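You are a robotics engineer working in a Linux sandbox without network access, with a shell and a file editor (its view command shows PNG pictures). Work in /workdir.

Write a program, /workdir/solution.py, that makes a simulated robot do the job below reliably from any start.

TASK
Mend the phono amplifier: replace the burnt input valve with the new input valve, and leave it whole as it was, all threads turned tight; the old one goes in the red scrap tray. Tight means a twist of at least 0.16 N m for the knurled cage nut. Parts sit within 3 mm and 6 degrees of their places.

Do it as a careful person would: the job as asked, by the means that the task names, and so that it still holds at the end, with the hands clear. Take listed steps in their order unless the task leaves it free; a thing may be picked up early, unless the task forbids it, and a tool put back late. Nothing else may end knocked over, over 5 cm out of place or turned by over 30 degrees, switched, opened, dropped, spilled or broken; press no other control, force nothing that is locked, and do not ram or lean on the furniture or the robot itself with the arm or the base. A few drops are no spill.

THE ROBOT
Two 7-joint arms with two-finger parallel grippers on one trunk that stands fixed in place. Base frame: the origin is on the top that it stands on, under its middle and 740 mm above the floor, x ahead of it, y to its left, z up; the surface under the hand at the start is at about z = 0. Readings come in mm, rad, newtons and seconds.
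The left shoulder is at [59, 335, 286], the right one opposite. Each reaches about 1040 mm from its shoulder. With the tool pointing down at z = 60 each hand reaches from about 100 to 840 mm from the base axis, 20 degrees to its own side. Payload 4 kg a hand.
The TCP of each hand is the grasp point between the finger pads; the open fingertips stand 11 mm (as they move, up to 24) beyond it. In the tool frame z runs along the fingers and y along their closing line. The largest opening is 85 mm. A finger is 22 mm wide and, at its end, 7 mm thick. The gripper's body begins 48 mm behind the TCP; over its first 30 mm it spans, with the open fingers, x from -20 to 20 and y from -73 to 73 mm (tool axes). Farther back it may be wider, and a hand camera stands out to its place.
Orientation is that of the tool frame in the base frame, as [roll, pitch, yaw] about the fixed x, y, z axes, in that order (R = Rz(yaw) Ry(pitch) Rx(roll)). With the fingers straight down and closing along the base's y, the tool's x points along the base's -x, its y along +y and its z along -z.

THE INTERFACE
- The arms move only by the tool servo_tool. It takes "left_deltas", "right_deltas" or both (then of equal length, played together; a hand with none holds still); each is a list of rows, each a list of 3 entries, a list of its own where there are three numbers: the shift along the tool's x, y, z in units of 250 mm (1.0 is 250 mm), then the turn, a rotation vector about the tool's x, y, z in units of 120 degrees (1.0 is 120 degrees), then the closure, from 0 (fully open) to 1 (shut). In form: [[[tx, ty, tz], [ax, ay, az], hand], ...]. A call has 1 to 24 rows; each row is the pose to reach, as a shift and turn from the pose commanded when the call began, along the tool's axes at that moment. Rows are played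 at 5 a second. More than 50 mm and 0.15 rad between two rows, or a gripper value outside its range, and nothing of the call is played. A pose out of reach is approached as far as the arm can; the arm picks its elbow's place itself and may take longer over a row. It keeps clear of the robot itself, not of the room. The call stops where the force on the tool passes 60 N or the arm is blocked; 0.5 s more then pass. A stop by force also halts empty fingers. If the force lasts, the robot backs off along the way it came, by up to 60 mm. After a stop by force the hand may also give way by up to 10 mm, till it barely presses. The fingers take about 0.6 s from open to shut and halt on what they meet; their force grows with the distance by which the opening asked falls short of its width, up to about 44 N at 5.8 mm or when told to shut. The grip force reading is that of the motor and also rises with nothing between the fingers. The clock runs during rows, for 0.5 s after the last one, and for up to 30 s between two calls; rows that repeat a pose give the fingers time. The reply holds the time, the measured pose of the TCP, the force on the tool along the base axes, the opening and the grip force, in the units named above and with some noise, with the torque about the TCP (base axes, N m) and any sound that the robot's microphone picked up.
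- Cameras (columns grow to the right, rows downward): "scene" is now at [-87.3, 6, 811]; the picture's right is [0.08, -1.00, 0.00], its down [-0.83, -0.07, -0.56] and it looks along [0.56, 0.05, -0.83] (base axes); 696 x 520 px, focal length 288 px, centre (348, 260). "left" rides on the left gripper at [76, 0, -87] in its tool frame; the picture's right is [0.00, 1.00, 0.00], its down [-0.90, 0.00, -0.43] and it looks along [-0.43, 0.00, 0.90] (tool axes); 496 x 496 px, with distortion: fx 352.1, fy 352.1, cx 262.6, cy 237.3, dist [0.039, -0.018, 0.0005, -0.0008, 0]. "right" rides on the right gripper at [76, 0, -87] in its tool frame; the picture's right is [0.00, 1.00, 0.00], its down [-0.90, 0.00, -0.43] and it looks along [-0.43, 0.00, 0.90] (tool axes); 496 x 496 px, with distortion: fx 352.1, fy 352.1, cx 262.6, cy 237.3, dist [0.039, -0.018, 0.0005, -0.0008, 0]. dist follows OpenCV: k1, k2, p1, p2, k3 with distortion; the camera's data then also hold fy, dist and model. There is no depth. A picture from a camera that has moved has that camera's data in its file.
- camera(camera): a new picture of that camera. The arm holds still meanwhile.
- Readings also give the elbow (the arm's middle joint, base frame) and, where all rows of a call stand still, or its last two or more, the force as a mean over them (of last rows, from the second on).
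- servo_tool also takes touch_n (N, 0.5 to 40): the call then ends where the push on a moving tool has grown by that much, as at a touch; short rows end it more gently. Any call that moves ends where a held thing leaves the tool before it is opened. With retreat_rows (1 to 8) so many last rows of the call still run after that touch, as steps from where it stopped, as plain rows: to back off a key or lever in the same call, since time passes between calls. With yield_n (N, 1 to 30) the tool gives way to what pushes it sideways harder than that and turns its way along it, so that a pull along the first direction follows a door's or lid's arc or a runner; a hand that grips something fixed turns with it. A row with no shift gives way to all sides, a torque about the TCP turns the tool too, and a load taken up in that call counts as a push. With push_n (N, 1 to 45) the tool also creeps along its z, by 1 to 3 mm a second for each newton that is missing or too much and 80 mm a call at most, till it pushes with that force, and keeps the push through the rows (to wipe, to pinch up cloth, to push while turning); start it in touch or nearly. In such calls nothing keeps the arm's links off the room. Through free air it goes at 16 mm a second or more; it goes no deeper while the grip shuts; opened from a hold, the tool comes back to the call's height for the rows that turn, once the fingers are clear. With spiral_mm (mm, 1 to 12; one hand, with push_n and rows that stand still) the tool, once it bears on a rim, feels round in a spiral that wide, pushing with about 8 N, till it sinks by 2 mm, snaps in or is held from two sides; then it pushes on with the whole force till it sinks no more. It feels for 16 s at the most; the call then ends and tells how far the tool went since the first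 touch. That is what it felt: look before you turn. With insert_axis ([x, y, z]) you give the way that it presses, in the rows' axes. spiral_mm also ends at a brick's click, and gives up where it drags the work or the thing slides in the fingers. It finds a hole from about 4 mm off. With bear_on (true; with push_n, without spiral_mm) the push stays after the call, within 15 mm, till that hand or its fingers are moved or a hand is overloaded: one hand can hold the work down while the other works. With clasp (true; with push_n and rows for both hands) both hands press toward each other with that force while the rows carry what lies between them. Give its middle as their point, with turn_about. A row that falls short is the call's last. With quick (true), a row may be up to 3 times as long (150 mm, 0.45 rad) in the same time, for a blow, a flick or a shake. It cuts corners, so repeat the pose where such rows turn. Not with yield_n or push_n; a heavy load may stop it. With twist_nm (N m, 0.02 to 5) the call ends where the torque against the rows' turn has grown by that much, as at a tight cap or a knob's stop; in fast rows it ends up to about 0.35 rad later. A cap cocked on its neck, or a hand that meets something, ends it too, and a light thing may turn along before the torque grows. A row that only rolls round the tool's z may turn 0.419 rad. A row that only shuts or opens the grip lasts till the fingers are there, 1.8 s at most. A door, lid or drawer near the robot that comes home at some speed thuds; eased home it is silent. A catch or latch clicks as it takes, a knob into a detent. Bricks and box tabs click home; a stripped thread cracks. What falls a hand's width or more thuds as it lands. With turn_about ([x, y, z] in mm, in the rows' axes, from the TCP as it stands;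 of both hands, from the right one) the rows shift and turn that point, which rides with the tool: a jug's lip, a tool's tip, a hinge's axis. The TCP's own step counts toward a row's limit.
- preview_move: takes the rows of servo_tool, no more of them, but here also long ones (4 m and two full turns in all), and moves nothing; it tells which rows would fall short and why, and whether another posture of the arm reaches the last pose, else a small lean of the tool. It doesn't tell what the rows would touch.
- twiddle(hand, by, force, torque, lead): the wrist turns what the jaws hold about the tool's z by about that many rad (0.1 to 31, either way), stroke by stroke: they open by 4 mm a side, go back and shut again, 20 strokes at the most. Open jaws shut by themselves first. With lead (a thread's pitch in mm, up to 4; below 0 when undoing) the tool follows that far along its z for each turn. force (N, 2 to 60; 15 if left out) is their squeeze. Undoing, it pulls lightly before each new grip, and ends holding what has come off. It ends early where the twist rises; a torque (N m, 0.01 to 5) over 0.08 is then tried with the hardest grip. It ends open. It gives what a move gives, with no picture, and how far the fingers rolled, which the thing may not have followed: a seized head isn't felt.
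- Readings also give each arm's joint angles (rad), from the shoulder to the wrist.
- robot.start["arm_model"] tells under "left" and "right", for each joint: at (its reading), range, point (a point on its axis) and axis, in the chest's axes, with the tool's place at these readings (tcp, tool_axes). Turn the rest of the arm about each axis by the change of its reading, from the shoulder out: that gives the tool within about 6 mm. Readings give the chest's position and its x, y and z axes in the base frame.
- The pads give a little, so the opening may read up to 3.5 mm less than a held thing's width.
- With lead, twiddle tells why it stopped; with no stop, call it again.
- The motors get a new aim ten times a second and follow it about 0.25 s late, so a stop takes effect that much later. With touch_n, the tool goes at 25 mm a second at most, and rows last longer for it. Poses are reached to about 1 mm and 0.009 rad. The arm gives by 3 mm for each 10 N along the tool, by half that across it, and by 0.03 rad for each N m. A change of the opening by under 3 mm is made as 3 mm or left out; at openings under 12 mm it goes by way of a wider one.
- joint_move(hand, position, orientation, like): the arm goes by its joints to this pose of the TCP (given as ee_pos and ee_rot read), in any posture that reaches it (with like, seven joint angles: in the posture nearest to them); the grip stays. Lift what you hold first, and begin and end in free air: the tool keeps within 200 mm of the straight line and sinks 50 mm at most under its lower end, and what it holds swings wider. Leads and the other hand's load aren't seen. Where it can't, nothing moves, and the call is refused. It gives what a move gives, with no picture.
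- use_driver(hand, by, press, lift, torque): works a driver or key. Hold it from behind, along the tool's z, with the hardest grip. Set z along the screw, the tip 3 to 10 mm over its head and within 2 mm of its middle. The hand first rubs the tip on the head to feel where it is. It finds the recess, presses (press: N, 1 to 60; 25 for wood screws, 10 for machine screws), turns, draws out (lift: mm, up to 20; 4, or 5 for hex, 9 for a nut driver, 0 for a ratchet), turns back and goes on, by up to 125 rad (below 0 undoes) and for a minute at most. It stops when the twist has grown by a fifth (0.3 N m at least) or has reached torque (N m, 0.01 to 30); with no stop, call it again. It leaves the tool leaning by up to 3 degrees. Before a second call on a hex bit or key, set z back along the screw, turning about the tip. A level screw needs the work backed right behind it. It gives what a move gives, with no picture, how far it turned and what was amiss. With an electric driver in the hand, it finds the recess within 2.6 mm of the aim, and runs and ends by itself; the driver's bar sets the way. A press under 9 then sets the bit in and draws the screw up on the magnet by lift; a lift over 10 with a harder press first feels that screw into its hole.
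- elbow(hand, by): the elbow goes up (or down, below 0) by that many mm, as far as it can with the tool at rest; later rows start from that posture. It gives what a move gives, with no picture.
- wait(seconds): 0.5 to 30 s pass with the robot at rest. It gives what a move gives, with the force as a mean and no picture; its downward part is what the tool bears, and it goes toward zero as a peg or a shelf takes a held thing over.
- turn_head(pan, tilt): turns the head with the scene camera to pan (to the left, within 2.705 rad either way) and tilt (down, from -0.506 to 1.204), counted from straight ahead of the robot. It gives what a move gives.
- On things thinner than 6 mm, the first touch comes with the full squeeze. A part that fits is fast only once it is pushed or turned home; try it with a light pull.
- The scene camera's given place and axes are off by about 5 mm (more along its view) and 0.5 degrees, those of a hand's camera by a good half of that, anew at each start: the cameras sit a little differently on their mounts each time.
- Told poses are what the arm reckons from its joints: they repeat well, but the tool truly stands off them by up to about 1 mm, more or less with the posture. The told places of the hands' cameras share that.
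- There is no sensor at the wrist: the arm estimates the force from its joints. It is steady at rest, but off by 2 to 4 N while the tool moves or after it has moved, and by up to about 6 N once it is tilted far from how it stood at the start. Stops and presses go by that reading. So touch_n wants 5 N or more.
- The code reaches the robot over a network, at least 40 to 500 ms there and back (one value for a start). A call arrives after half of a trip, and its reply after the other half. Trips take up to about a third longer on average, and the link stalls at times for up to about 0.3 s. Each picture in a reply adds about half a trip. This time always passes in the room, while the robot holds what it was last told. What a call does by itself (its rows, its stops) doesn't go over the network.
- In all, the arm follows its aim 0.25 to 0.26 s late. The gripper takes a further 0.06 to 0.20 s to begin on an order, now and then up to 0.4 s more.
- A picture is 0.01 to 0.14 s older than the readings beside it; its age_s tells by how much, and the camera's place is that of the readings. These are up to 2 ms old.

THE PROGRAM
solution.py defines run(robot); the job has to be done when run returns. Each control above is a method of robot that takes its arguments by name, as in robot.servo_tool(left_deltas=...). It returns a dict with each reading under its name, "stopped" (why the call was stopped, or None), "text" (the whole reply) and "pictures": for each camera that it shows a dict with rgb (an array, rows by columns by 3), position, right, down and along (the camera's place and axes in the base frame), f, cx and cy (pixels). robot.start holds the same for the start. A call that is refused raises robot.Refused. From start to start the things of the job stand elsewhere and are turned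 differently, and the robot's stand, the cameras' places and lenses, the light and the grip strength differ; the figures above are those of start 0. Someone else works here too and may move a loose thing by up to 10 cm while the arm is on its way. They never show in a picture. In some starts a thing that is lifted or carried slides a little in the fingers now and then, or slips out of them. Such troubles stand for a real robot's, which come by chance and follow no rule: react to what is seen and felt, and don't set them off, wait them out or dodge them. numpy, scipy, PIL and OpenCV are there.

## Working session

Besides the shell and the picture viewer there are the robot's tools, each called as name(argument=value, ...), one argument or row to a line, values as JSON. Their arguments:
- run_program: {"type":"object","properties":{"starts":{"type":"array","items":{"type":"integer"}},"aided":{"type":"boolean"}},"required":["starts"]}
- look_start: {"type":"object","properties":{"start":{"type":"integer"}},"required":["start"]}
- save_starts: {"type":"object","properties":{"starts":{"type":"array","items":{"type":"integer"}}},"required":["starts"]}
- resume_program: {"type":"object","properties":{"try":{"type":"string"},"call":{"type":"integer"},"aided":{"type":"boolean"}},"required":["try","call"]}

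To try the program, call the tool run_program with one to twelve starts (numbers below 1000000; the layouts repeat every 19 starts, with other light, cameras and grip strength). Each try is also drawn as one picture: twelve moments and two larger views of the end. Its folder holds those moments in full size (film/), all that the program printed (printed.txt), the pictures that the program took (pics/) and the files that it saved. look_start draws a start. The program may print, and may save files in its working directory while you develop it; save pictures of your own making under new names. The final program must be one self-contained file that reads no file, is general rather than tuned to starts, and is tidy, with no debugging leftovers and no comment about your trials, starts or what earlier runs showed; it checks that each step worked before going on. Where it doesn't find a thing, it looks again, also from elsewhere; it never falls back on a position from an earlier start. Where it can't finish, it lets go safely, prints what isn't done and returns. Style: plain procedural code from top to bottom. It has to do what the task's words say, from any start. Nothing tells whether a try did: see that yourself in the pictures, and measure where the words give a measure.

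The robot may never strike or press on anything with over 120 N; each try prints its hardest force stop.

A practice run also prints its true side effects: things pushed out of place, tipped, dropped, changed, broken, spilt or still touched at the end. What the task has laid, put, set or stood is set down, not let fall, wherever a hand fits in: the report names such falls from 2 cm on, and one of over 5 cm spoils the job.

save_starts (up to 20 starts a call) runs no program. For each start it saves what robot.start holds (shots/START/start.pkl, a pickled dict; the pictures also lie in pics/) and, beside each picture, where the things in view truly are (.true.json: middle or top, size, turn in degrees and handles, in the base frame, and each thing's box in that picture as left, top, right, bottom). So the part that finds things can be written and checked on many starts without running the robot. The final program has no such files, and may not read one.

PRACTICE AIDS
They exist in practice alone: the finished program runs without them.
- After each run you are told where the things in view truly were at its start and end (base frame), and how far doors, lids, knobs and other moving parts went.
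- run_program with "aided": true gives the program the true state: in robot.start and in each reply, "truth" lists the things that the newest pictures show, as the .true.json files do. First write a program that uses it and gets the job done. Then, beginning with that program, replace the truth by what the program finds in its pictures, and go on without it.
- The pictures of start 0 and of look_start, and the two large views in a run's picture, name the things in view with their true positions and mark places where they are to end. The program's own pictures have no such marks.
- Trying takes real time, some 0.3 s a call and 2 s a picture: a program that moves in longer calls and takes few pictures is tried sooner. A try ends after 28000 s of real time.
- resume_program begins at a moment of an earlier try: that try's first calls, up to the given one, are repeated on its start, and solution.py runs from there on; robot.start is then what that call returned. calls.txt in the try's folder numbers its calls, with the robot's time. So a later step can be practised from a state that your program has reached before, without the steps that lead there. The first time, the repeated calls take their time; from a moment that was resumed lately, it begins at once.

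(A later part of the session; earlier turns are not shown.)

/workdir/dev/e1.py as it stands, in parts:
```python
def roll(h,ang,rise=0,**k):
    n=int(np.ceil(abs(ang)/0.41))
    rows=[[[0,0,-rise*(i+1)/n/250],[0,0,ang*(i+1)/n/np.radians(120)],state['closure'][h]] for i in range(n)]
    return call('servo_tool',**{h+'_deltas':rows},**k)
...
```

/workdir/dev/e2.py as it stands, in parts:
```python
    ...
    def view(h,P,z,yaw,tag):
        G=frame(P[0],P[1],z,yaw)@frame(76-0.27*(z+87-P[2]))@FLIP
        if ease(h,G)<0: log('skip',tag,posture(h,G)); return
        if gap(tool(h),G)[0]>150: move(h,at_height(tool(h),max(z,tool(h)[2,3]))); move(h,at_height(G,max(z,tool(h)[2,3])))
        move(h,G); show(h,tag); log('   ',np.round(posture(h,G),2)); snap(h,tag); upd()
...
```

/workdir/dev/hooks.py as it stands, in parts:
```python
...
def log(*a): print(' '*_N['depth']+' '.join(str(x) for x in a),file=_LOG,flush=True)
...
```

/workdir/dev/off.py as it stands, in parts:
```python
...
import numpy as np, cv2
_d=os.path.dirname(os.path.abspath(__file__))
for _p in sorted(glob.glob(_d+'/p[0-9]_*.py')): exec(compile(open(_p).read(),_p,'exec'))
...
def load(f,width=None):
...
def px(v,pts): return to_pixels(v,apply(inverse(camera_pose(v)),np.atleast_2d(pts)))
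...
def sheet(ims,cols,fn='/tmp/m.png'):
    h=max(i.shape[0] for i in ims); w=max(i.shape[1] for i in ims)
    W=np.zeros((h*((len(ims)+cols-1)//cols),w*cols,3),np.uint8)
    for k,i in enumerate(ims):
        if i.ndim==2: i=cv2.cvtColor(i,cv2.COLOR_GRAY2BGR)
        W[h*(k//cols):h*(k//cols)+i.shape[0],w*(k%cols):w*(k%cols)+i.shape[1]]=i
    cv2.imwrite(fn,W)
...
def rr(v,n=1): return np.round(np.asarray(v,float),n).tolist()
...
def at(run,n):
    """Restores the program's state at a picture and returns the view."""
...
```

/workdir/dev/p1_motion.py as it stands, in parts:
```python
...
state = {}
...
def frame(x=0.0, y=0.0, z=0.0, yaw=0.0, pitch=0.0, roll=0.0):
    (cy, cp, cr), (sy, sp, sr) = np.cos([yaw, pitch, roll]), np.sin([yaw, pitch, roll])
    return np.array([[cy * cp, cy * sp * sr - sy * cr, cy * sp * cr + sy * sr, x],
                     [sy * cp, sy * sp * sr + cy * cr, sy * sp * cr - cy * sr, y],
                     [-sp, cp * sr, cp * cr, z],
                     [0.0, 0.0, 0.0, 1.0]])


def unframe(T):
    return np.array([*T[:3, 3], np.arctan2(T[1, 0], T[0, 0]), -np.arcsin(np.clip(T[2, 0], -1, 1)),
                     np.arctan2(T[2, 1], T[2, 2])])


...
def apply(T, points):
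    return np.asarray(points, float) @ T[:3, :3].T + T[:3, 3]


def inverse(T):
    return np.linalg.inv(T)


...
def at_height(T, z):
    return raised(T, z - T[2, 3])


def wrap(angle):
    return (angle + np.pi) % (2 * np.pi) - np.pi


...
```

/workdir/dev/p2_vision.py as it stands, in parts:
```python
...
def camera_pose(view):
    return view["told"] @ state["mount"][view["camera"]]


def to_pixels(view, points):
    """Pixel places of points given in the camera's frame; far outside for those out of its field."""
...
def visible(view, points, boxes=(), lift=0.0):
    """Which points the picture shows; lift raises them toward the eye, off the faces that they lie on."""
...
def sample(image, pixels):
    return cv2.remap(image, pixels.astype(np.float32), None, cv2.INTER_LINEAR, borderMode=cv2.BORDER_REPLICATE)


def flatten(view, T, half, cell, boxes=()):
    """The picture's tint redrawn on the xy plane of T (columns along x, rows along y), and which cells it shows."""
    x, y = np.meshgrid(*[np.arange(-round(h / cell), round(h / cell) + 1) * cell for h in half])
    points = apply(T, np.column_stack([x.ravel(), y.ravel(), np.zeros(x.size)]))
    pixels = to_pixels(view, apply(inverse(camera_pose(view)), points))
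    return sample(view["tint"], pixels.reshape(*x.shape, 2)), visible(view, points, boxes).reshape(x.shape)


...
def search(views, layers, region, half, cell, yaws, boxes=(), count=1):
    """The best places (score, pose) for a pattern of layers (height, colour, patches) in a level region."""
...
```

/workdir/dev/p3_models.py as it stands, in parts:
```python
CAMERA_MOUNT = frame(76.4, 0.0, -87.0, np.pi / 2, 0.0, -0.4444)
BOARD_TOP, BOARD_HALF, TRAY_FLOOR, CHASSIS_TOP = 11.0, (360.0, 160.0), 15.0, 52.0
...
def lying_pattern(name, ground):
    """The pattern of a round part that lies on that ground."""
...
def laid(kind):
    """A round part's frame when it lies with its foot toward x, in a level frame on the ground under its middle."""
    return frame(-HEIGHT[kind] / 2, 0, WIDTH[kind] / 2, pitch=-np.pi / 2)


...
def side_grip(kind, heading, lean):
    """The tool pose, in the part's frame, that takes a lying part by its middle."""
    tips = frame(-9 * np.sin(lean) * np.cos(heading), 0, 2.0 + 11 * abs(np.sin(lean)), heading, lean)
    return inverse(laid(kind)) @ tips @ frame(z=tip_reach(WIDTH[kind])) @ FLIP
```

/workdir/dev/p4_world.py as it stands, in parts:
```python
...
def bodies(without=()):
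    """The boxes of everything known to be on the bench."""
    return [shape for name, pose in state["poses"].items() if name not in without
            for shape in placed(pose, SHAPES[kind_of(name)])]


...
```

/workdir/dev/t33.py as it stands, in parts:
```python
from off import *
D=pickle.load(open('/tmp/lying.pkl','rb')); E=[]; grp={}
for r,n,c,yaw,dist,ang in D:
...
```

View /tmp/m.png

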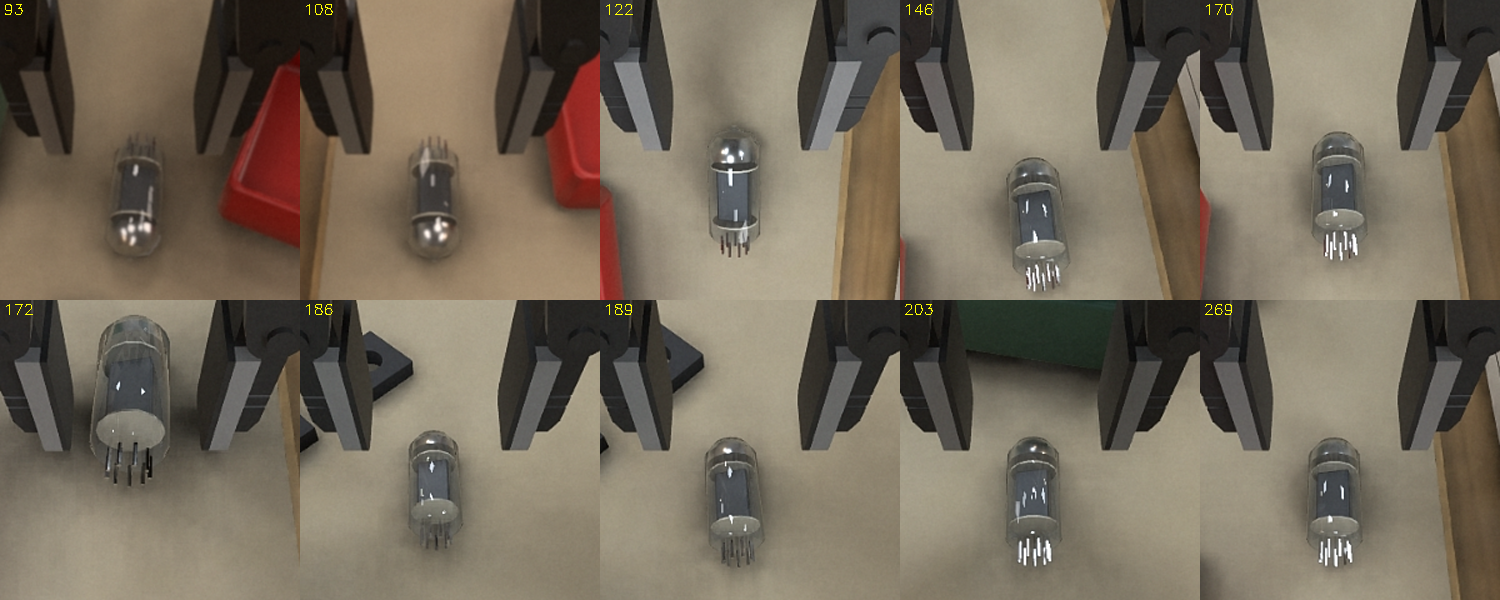

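```bash
cd /workdir/dev; sed -n '214,246p' ../runs/022_start38/log.txt | grep -v "= fit" | cut -c1-170; cat > /tmp/a.py <<'E'
exec(open('/workdir/dev/off.py').read().replace("os.path.dirname(os.path.abspath(__file__))","'/workdir/dev'"))
for h,l in ((np.pi,0),(np.pi,.3),(np.pi,.8),(0,0),(0,.3)):
    g=laid('valve')@side_grip('valve',h,l); print(h,l,rr(g[:3,3]),'z',rr(g[:3,2],2),'cam',rr((g@CAMERA_MOUNT)[:3,3]))
E
python /tmp/a.py
```

```text
  #105 t191 servo l 1  [491.6, 189.9, 39.2][43.9, -1.7, -0.0] F [-1.0, -0.2, 0.7] Tz 0.06 w 20.5 g 45.6 q [0.0, 0.0, 2.0] el50 
  > release [473.0, 172.3, 21.2][43.9, -90.0, 0.0]
   #106 t192 servo l 1  [491.6, 189.9, 39.2][43.9, -1.7, -0.0] F [-1.1, -0.2, 0.8] Tz 0.06 w 36.9 g 0.1 q [0.0, 0.0, 2.0] el50 
   #107 t194 servo l 4  [490.5, 189.4, 94.5][43.9, -1.7, -0.0] F [-0.4, 0.9, -3.3] Tz 0.0 w 36.9 g 0.0 q [0.0, 0.0, 2.0] el56 
 #108 camera left
 > spot_part (view) new valve
  = search ((0.86,[495.7, 194.3, 0.0][45.0, -0.0, 0.0])) 
  = search ((0.86,[496.0, 194.0, 0.0][43.5, -0.0, 0.0])) 
  = search ((0.73,[495.7, 194.3, 0.0][-133.5, -0.0, 0.0])) 
  = match_lying new valve [473.7, 172.8, 21.2][43.5, -90.0, 0.0] 
 = choose_grip new valve (right,[16.5, 0.0, -15.1][180.0, -44.2, 0.0]^) 
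 > pick new valve (right,[16.5, 0.0, -15.1][180.0, -44.2, 0.0]^)
  > grasp new valve right [16.5, 0.0, -15.1][180.0, -44.2, 0.0]^
   #109 t197 servo l 8  [491.1, 187.3, 399.6][43.9, -1.7, -0.0] F [1.8, 0.4, 0.0] Tz -0.01 w 36.9 g 0.0 q [0.0, 0.0, 2.0] el71 
   #110 t200 joint l 0  [443.1, 285.0, 399.3][88.1, -0.9, -0.9] F [1.1, -2.1, 0.3] Tz -0.1 w 36.9 g 0.0 q [0.1, 0.0, 1.5] el80 
   #111 t202 joint l 0  [394.7, 381.6, 399.0][132.4, -0.0, -0.8] F [-0.3, -0.3, -0.7] Tz 0.02 w 36.9 g 0.0 q [0.1, 0.0, 1.0] el86 
   #112 t204 joint l 0  [338.6, 493.8, 399.3][-175.9, 0.4, -0.4] F [1.0, -1.1, -1.2] Tz 0.09 w 36.9 g 0.0 q [0.3, 0.0, 0.5] el90 
   #113 t207 joint l 0  [290.4, 589.8, 399.3][-131.8, -0.0, 0.0] F [0.6, 0.5, -0.6] Tz -0.08 w 36.9 g 0.0 q [0.1, -0.0, 0.0] el84 
   #114 t208 servo l 1  [289.7, 590.6, 400.4][-131.9, 0.1, 0.0] F [0.1, 0.8, -1.0] Tz -0.07 w 36.9 g 0.1 q [0.1, -0.0, 0.0] el84 
   #115 t210 joint r 0  [319.8, -456.2, 400.2][148.1, 1.9, -7.9] F [-0.1, 0.3, -1.3] Tz -0.09 w 85.2 g 0.1 q [0.1, -0.1, 0.0] el84 
   #116 t212 joint r 0  [343.5, -350.0, 400.4][160.4, 6.7, -13.3] F [-1.2, -0.8, 0.0] Tz 0.03 w 85.2 g 0.0 q [0.2, -0.2, -0.0] el79 
   #117 t213 joint r 0  [372.7, -217.0, 399.9][175.4, 15.6, -16.8] F [-0.4, 0.2, -0.4] Tz -0.16 w 85.2 g 0.3 q [0.1, -0.2, -0.1] el78 
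   #118 t215 joint r 0  [402.6, -83.0, 399.8][-170.0, 26.8, -16.3] F [0.5, 0.2, 1.0] Tz -0.16 w 85.2 g 0.0 q [0.0, -0.1, -0.3] el83 
   #119 t216 joint r 0  [426.5, 23.0, 399.7][-157.1, 35.8, -12.4] F [-0.2, 1.0, -0.9] Tz -0.21 w 85.2 g 0.0 q [-0.1, 0.0, -0.3] el86 
   #120 t218 joint r 0  [455.9, 156.3, 399.9][-136.4, 45.8, 0.2] F [-0.2, 0.4, 0.0] Tz 0.01 w 85.2 g 0.0 q [0.1, 0.2, -0.3] el76 
   #121 t221 servo r 9  [456.2, 156.8, 76.6][-136.6, 45.8, 0.1] F [-1.0, 1.5, 0.6] Tz -0.09 w 36.9 g 0.1 q [0.4, 0.2, -0.5] el43 
   #122 camera right
   > spot_part (view) new valve
    = search ((0.82,[494.5, 194.7, 0.0][45.0, -0.0, 0.0])) 
    = search ((0.83,[494.2, 194.3, 0.0][46.5, -0.0, 0.0])) 
    = search ((0.72,[486.0, 185.5, 0.0][-141.0, -0.0, 0.0])) 
    = match_lying new valve [505.7, 201.4, 21.2][-141.0, -90.0, 0.0] 
   !! Trouble the new valve has moved
3.141592653589793 0 [0.0, 0.0, 26.2] z [0.0, 0.0, -1.0] cam [76.4, -0.0, 113.2]
3.141592653589793 0.3 [-4.5, 0.0, 28.3] z [0.3, -0.0, -0.96] cam [42.8, -0.0, 134.0]
3.141592653589793 0.8 [-10.9, 0.0, 26.7] z [0.72, -0.0, -0.7] cam [-20.1, 0.0, 142.1]
0 0 [0.0, 0.0, 26.2] z [0.0, 0.0, -1.0] cam [-76.4, 0.0, 113.2]
0 0.3 [4.5, 0.0, 28.3] z [-0.3, 0.0, -0.96] cam [-42.8, 0.0, 134.0]
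```

```bash
cd /workdir/dev; cat > t50.py <<'E'
exec(open('/workdir/dev/off.py').read())
import re
D=[]
for run in sorted(glob.glob('/workdir/runs/0[12][0-9]_start*')):
    r=os.path.basename(run)
    if int(r[:3])<13 or not os.path.exists(run+'/log.txt'): continue
    for f in sorted(glob.glob(run+'/st*.pkl')):
        d=pickle.load(open(f,'rb'))
        if d['camera']=='scene' or not d.get('truth') or d['camera'] not in d.get('board tint',{}): continue
        t=[t for t in d['truth'] if t['name']=='new input valve' and 'centre' in t]
        if not t or abs(t[0].get('tilt',0)-91)>4 or t[0]['centre'][2]>23: continue
        n=int(f[-8:-4])
        try: v=at(r,n)
        except Exception as e: print(r,n,e); continue
        if state['held'] and state['held']['name']=='new valve': continue
        t=t[0]; c=np.array(t['centre'],float)
        cam=apply(inverse(camera_pose(v)),c)
        if np.linalg.norm(cam)>260 or not visible(v,c[None],[b for b in bodies(('new valve',))])[0]: continue
        D.append((r,n,c,np.radians(t['yaw']+90),np.linalg.norm(cam)))
pickle.dump(D,open('/tmp/lying.pkl','wb')); print(len(D),len({d[0] for d in D}))
E
python t50.py; cat > t51.py <<'E'
exec(open('/workdir/dev/off.py').read())
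D=pickle.load(open('/tmp/lying.pkl','rb')); ims=[]
for k,(r,n,c,h,d) in enumerate(D):
    v=at(r,n); T=frame(*c,h)
    x,y=np.meshgrid(np.arange(-34,34.1,.5),np.arange(-15,15.1,.5)); P=apply(T,np.column_stack([x.ravel(),y.ravel(),0*x.ravel()]))
    im=sample(v['raw'],px(v,P).reshape(*x.shape,2))[:,:,::-1].copy(); cv2.putText(im,str(k),(1,10),0,.35,(0,255,255),1); ims.append(im)
sheet(ims,13)
E
python t51.py
```

```text
408 36
```

View /tmp/m.png

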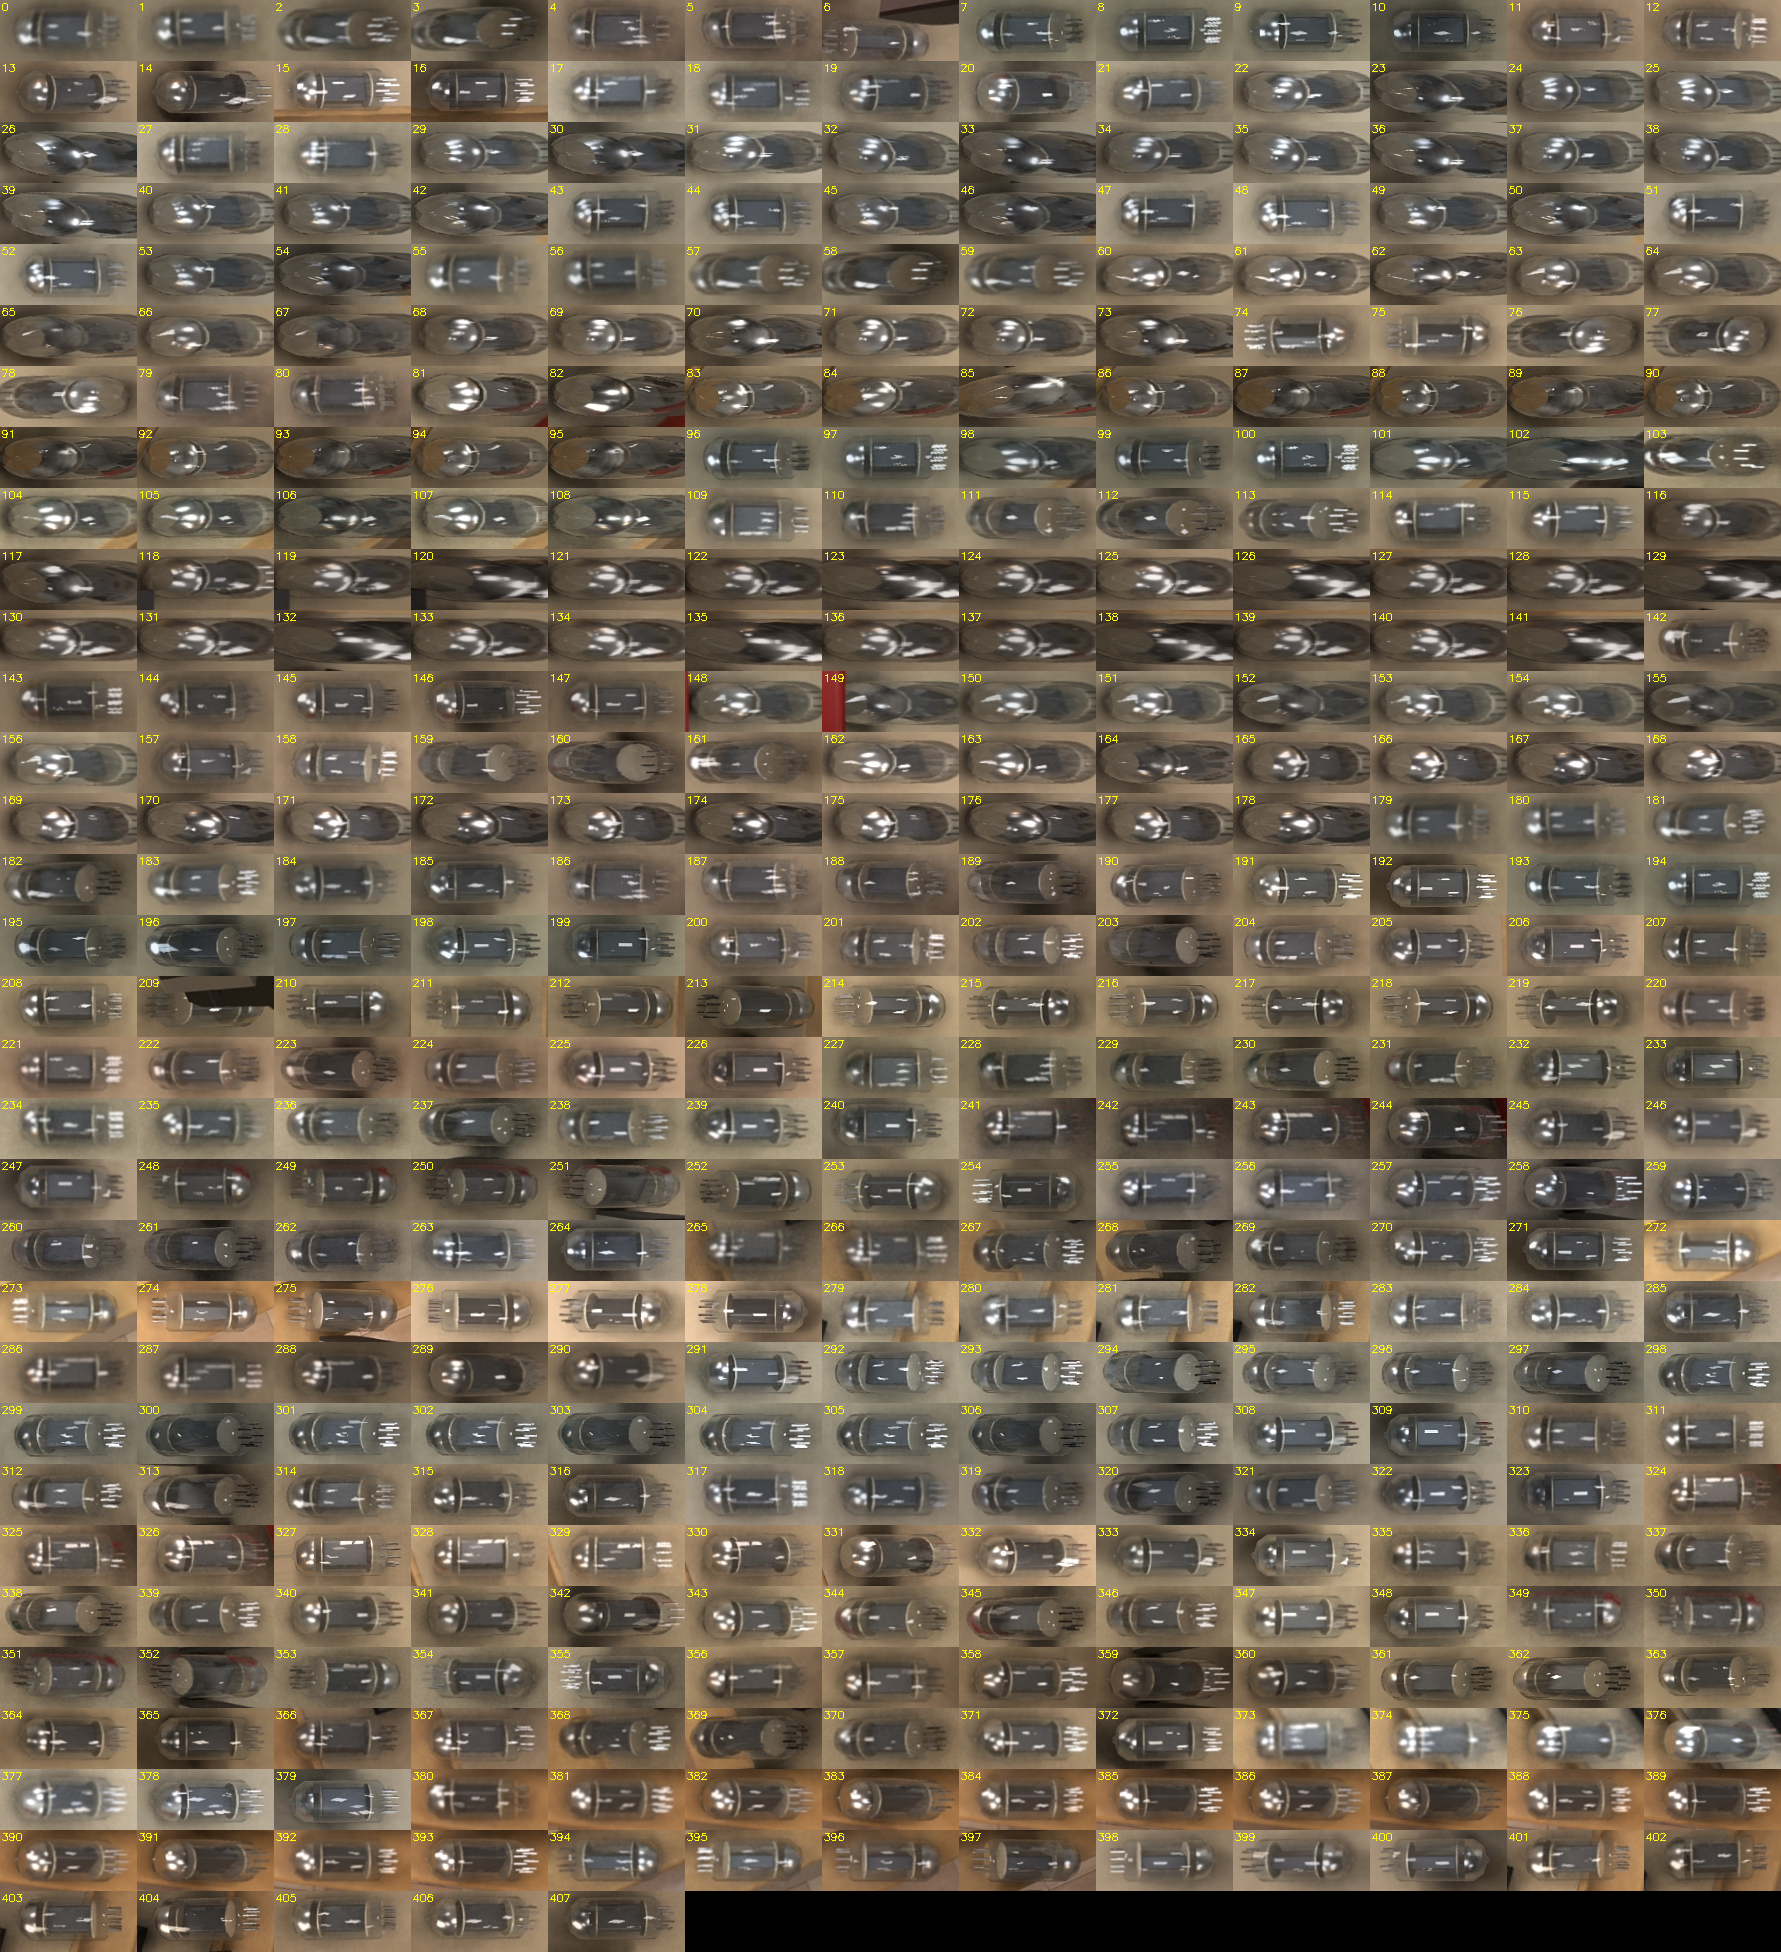

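```bash
cd /workdir/dev; cat > t52.py <<'E'
exec(open('/workdir/dev/off.py').read())
D=pickle.load(open('/tmp/lying.pkl','rb'))
flip={6,*range(74,79),*range(209,220),*range(248,255),*range(272,279),*range(349,356),*range(394,401)}
E=[]
for k,(r,n,c,h,d) in enumerate(D):
    v=at(r,n); h=h+np.pi*(k in flip); eye=apply(inverse(frame(*c,h)),camera_pose(v)[:3,3])
    if eye[2]/np.linalg.norm(eye)<0.7 or k in (6,209): continue
    E.append((r,n,c,h,eye,k))
pickle.dump(E,open('/tmp/lying2.pkl','wb')); print(len(E))
ims=[]
for r,n,c,h,eye,k in E:
    if k not in (10,16,192,199,226,309,334,372,348,196,294,387,331,263,256,241,100,109): continue
    v=at(r,n); T=frame(*c,h)
    x,y=np.meshgrid(np.arange(-32,32.01,.125),np.arange(-14,14.01,.125)); P=apply(T,np.column_stack([x.ravel(),y.ravel(),0*x.ravel()]))
    im=cv2.remap(v['raw'],px(v,P).reshape(*x.shape,2).astype(np.float32),None,cv2.INTER_CUBIC)[:,:,::-1].copy(); cv2.putText(im,f'{k} {rr(eye,0)}',(1,12),0,.45,(0,255,255),1)
    for t in range(-30,31,5): cv2.line(im,(256+8*t,215),(256+8*t,225 if t%10 else 200),(0,255,255),1)
    ims.append(im)
sheet(ims,3)
E
python t52.py
```

```text
285
```

View /tmp/m.png

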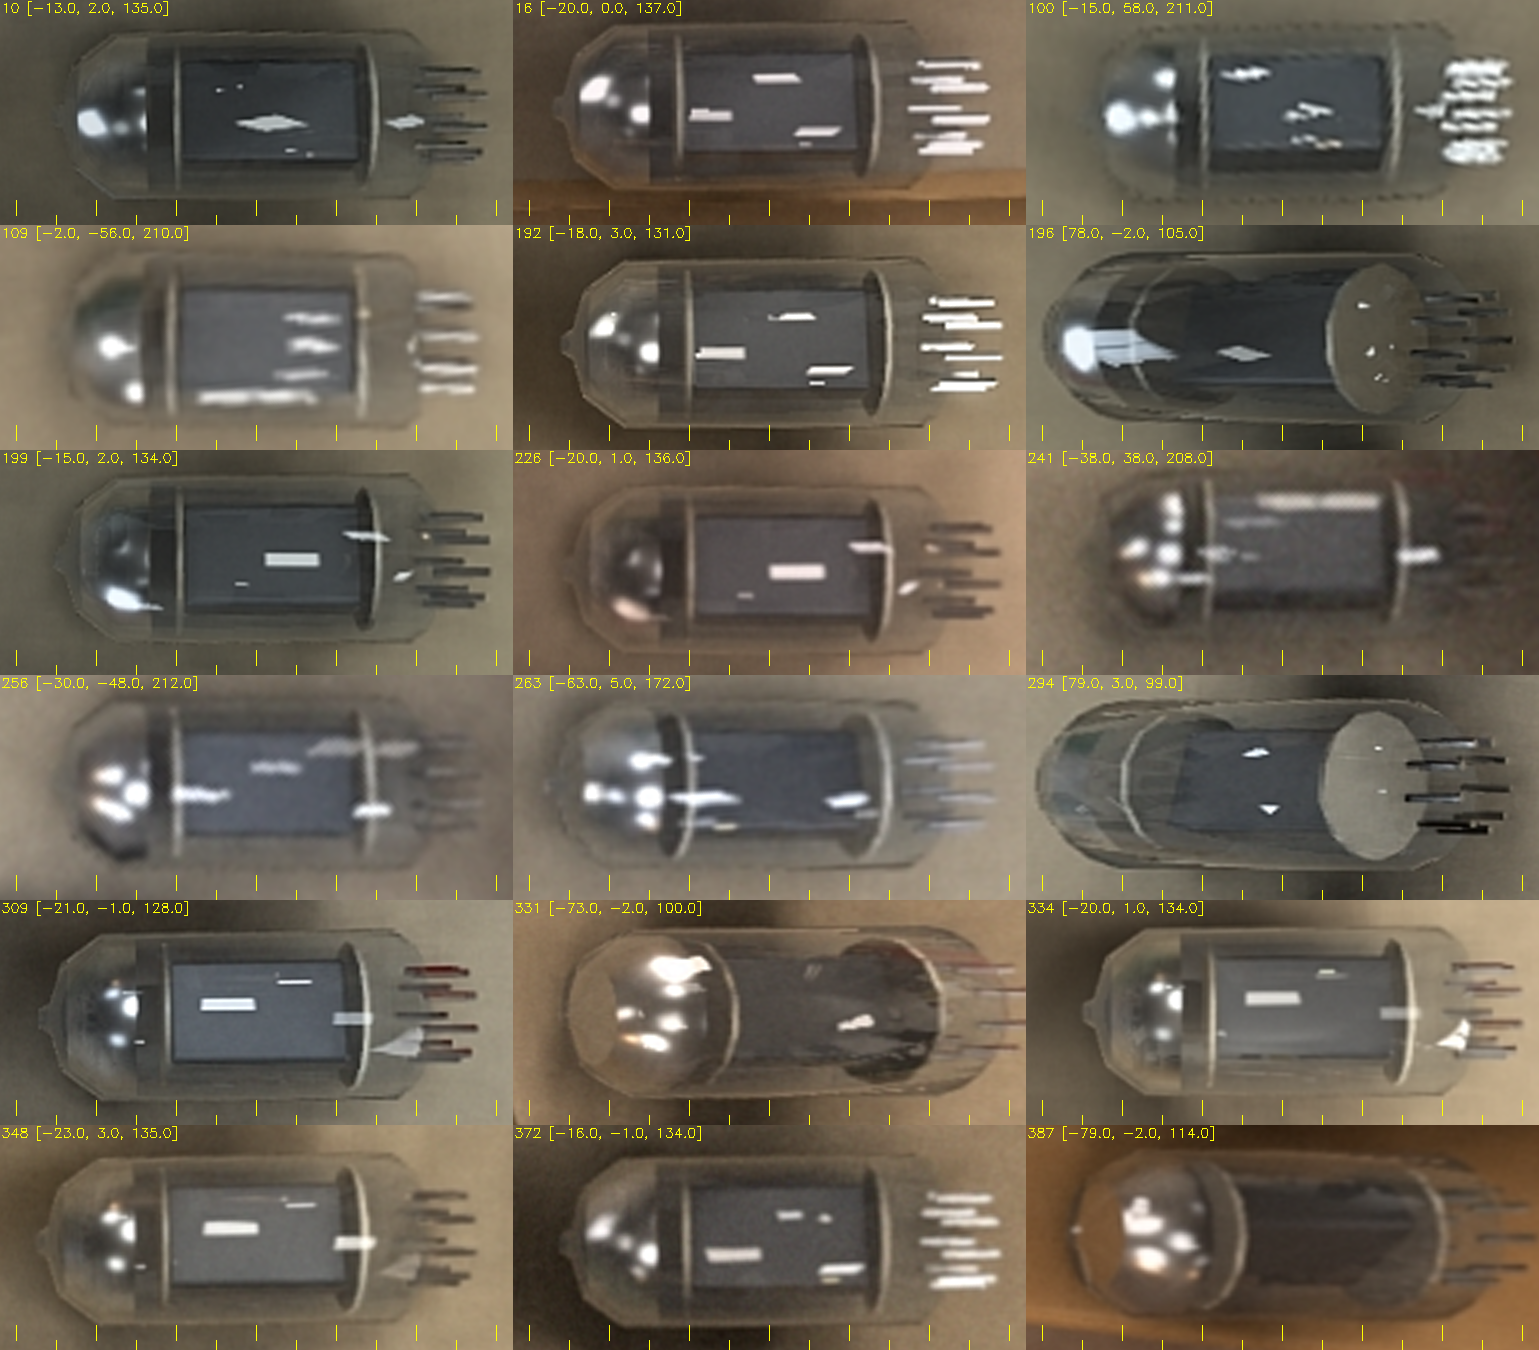

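```bash
cd /workdir/dev; cat > t53.py <<'E'
exec(open('/workdir/dev/off.py').read())
E=pickle.load(open('/tmp/lying2.pkl','rb'))
def unrolled(view, middle, radius, half=45):
    eye=apply(inverse(middle),camera_pose(view)[:3,3])
    x,angle=np.meshgrid(np.arange(-half,half+.1,.5),np.arctan2(eye[1],eye[2])+np.linspace(-.9,.9,25))
    P=apply(middle,np.column_stack([x.ravel(),radius*np.sin(angle.ravel()),radius*np.cos(angle.ravel())]))
    return sample(view['tint'],to_pixels(view,apply(inverse(camera_pose(view)),P)).reshape(*x.shape,2))
out=[]
for r,n,c,h,eye,k in E:
    v=at(r,n); state['poses'].pop('new valve',None); boxes=bodies(); g=BOARD_TOP if c[2]>15 else 0
    layers=lying_pattern('new valve',g)
    sc,rough=search([v],layers,frame(c[0]+3,c[1]-2),(48,48),1.0,np.radians(np.arange(0,360,5)),boxes)[0]
    sc,pose=search([v],layers,rough,(44,24),.5,np.radians(np.arange(-6,7,1.5)),boxes)[0]
    pose=at_height(pose,layers[0][0])
    rel=unframe(inverse(frame(*c,h))@pose)
    U={R:unrolled(v,pose,R) for R in (9.15,6.0)}
    out.append(dict(r=r,n=n,k=k,sc=sc,rel=rel,U=U,eye=apply(inverse(pose),camera_pose(v)[:3,3]),flat=flatten(v,pose,(45,12),.5)[0],bt=state['board tint'][v['camera']]))
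pickle.dump(out,open('/tmp/lying3.pkl','wb'))
R=np.array([o['rel'] for o in out]); print('flipped',np.mean(abs(R[:,3])>1.5),'y',np.percentile(abs(R[:,1]),[50,90,100]),'yaw',np.degrees(np.percentile(abs(wrap(2*R[:,3])/2),[50,90,100])),'x',np.percentile(R[:,0],[0,10,50,90,100]),'score',np.percentile([o['sc'] for o in out],[0,5,50]))
E
time python t53.py; cat > t54.py <<'E'
import pickle,numpy as np
from scipy import ndimage
out=pickle.load(open('/tmp/lying3.pkl','rb'))
for d in (2,3):
 for sp in (46,47,48):
  for mode in ('mean','med','min'):
    err=[]
    for o in out:
        G=o['U'][9.15][...,2]
        ridge=np.minimum(G-np.roll(G,d,1),G-np.roll(G,-d,1)) if mode=='min' else G-(np.roll(G,d,1)+np.roll(G,-d,1))/2
        p=np.median(ridge,0) if mode=='med' else np.clip(ridge,-.15,.15).mean(0)
        s=p[:-sp]+p[sp:]; x=(np.arange(len(s))+sp/2)*.5-45
        m=x[np.argmax(np.where(abs(x)<10,s,-9))]
        err.append(o['rel'][0]+m*np.cos(o['rel'][3]))
    err=np.array(err); print(d,sp,mode,np.round(np.percentile(err,[0,2,10,50,90,98,100]),1),np.sum(abs(err-np.median(err))>2.5))
E
python t54.py
```

```text
flipped 0.007017543859649123 y [0.66393305 1.63997984 2.73205081] yaw [2. 5. 7.] x [-6.03020024 -3.39050926  1.38931674  4.56964736  7.50531762] score [0.64623582 0.75693762 0.88864028]
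2 46 mean [-3.9 -1.2 -0.5  1.   1.8  2.1  2.5] 2
2 46 med [-3.4 -1.3 -0.5  0.9  1.7  2.   2.5] 2
2 46 min [-13.9  -3.7  -0.6   1.    1.9   2.7  13.3] 17
2 47 mean [-3.6 -1.2 -0.5  0.9  1.7  2.2  2.8] 2
2 47 med [-3.1 -1.3 -0.4  0.9  1.8  2.2  2.8] 4
2 47 min [-12.8  -4.1  -0.5   1.    1.9   2.3  13.6] 16
2 48 mean [-6.6 -3.3 -0.5  1.   1.9  2.5  3. ] 15
2 48 med [-5.  -2.  -0.4  1.1  2.   2.5  3. ] 11
2 48 min [-13.   -4.8  -2.4   1.    2.1   6.4  13.8] 39
3 46 mean [-3.9 -1.1 -0.3  1.   1.9  2.1  2.5] 3
3 46 med [-3.9 -1.3 -0.4  1.   1.8  2.4  2.5] 4
3 46 min [-13.9  -2.2  -0.5   1.    1.9   2.4  13.3] 8
3 47 mean [-1.3 -1.1 -0.4  0.9  1.8  2.2  2.8] 0
3 47 med [-3.6 -1.3 -0.5  0.9  1.8  2.2  2.8] 4
3 47 min [-10.9  -1.3  -0.3   1.    1.8   2.3  13.6] 6
3 48 mean [-11.1  -1.1  -0.3   1.    1.9   2.2   2.5] 4
3 48 med [-3.4 -1.6 -0.4  1.   2.   2.5  3. ] 7
3 48 min [-13.   -3.4  -0.3   1.1   2.    2.4  13.8] 10
real	1m17.103s
user	1m17.206s
sys	0m0.368s
```

```bash
cd /workdir/dev; cat > t55.py <<'E'
import pickle,numpy as np,cv2
out=pickle.load(open('/tmp/lying3.pkl','rb'))
F={}
for o in out:
    G=o['U'][9.15][...,2]; d=3; sp=47
    p=np.clip(G-(np.roll(G,d,1)+np.roll(G,-d,1))/2,-.15,.15).mean(0); s=p[:-sp]+p[sp:]; x=(np.arange(len(s))+sp/2)*.5-45
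    i=np.argmax(np.where(abs(x)<10,s,-9)); m=x[i]; j=int(round((m+45)*2)); sg=1 if abs(o['rel'][3])<1.5 else -1
    F.setdefault('peak',[]).append(s[i])
    for nm,U in (('u9',o['U'][9.15]),('u6',o['U'][6.0]),('fl',o['flat'][10:-10])):
        T=U[:,j-64:j+65][:,::sg]; L=np.ascontiguousarray(T[...,2]); 
        al,ac=(np.clip(abs(cv2.Sobel(L,-1,dx,1-dx))/.6,0,1) for dx in (1,0))
        for fn,M in (('grey',np.clip(-(T-o['bt'])[...,0]/.24,0,1)),('L',L),('al',al),('ac',ac),('str',ac-al),('dark',np.clip(o['bt'][2]-L,0,1))):
            F.setdefault((nm,fn),[]).append((M[:,::-1]-M).mean(0)[64:])
print(np.round(np.percentile(F.pop('peak'),[0,2,10,50,100]),3))
res=[]
for k,A in F.items():
    A=np.array(A)
    for a in range(10,60,2):
        for w in (4,8,12,16):
            if a+w>65: continue
            f=A[:,a:a+w].mean(1); res.append((abs(f.mean())/f.std(),k,a/2,(a+w)/2,f.mean(),np.mean(f*np.sign(f.mean())<0),f))
res.sort(key=lambda r:-r[0]); seen={}
for r in res:
    kk=(r[1],r[4]>0)
    if kk not in seen and len(seen)<18: seen[kk]=r; print(round(r[0],2),r[1:4],round(r[4],2),round(r[5],3))
# greedy LDA
S=[]
for it in range(4):
    best=None
    for r in res[:1500]:
        X=np.column_stack([q[6] for q in S+[r]]); w=np.linalg.solve(np.atleast_2d(np.cov(X.T))+1e-5*np.eye(X.shape[1]),X.mean(0)); f=X@w; z=f.mean()/f.std()
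        if best is None or z>best[0]: best=(z,r,w/f.mean(),f/f.mean())
    S.append(best[1]); print(round(best[0],2),best[1][1:4],np.round(best[2],2),np.round(np.sort(best[3])[:6],2))
E
python t55.py
```

```text
[0.061 0.156 0.219 0.284 0.3  ]
2.81 (('u6', 'al'), 10.0, 18.0) 0.22 0.014
2.63 (('u9', 'al'), 15.0, 17.0) 0.43 0.004
2.53 (('u6', 'str'), 22.0, 30.0) -0.28 0.0
2.46 (('u6', 'grey'), 11.0, 19.0) 0.32 0.0
2.28 (('fl', 'str'), 20.0, 28.0) -0.29 0.0
2.21 (('fl', 'grey'), 12.0, 18.0) 0.27 0.004
2.15 (('u9', 'dark'), 13.0, 15.0) 0.32 0.032
2.07 (('u9', 'L'), 13.0, 15.0) -0.32 0.028
1.85 (('u9', 'grey'), 15.0, 17.0) 0.32 0.018
1.79 (('u6', 'ac'), 24.0, 26.0) -0.35 0.039
1.72 (('u9', 'str'), 20.0, 22.0) -0.3 0.07
1.51 (('fl', 'al'), 17.0, 23.0) 0.21 0.074
1.41 (('u9', 'ac'), 16.0, 18.0) 0.24 0.105
1.35 (('fl', 'ac'), 11.0, 17.0) 0.16 0.095
1.32 (('u6', 'dark'), 11.0, 15.0) 0.17 0.102
1.26 (('u6', 'ac'), 11.0, 19.0) 0.14 0.109
1.24 (('fl', 'ac'), 24.0, 26.0) -0.27 0.088
1.19 (('u6', 'L'), 11.0, 15.0) -0.17 0.126
2.81 (('u6', 'al'), 10.0, 18.0) [4.49] [-0.33 -0.07 -0.06 -0.04  0.02  0.13]
3.99 (('u6', 'str'), 22.0, 30.0) [ 2.46 -1.61] [0.3  0.32 0.5  0.51 0.51 0.53]
5.4 (('fl', 'grey'), 14.0, 20.0) [ 1.7  -1.37  0.88] [0.52 0.58 0.59 0.59 0.61 0.62]
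5.77 (('u9', 'dark'), 13.0, 15.0) [ 1.57 -1.12  0.76  0.43] [0.49 0.5  0.58 0.59 0.6  0.62]
```

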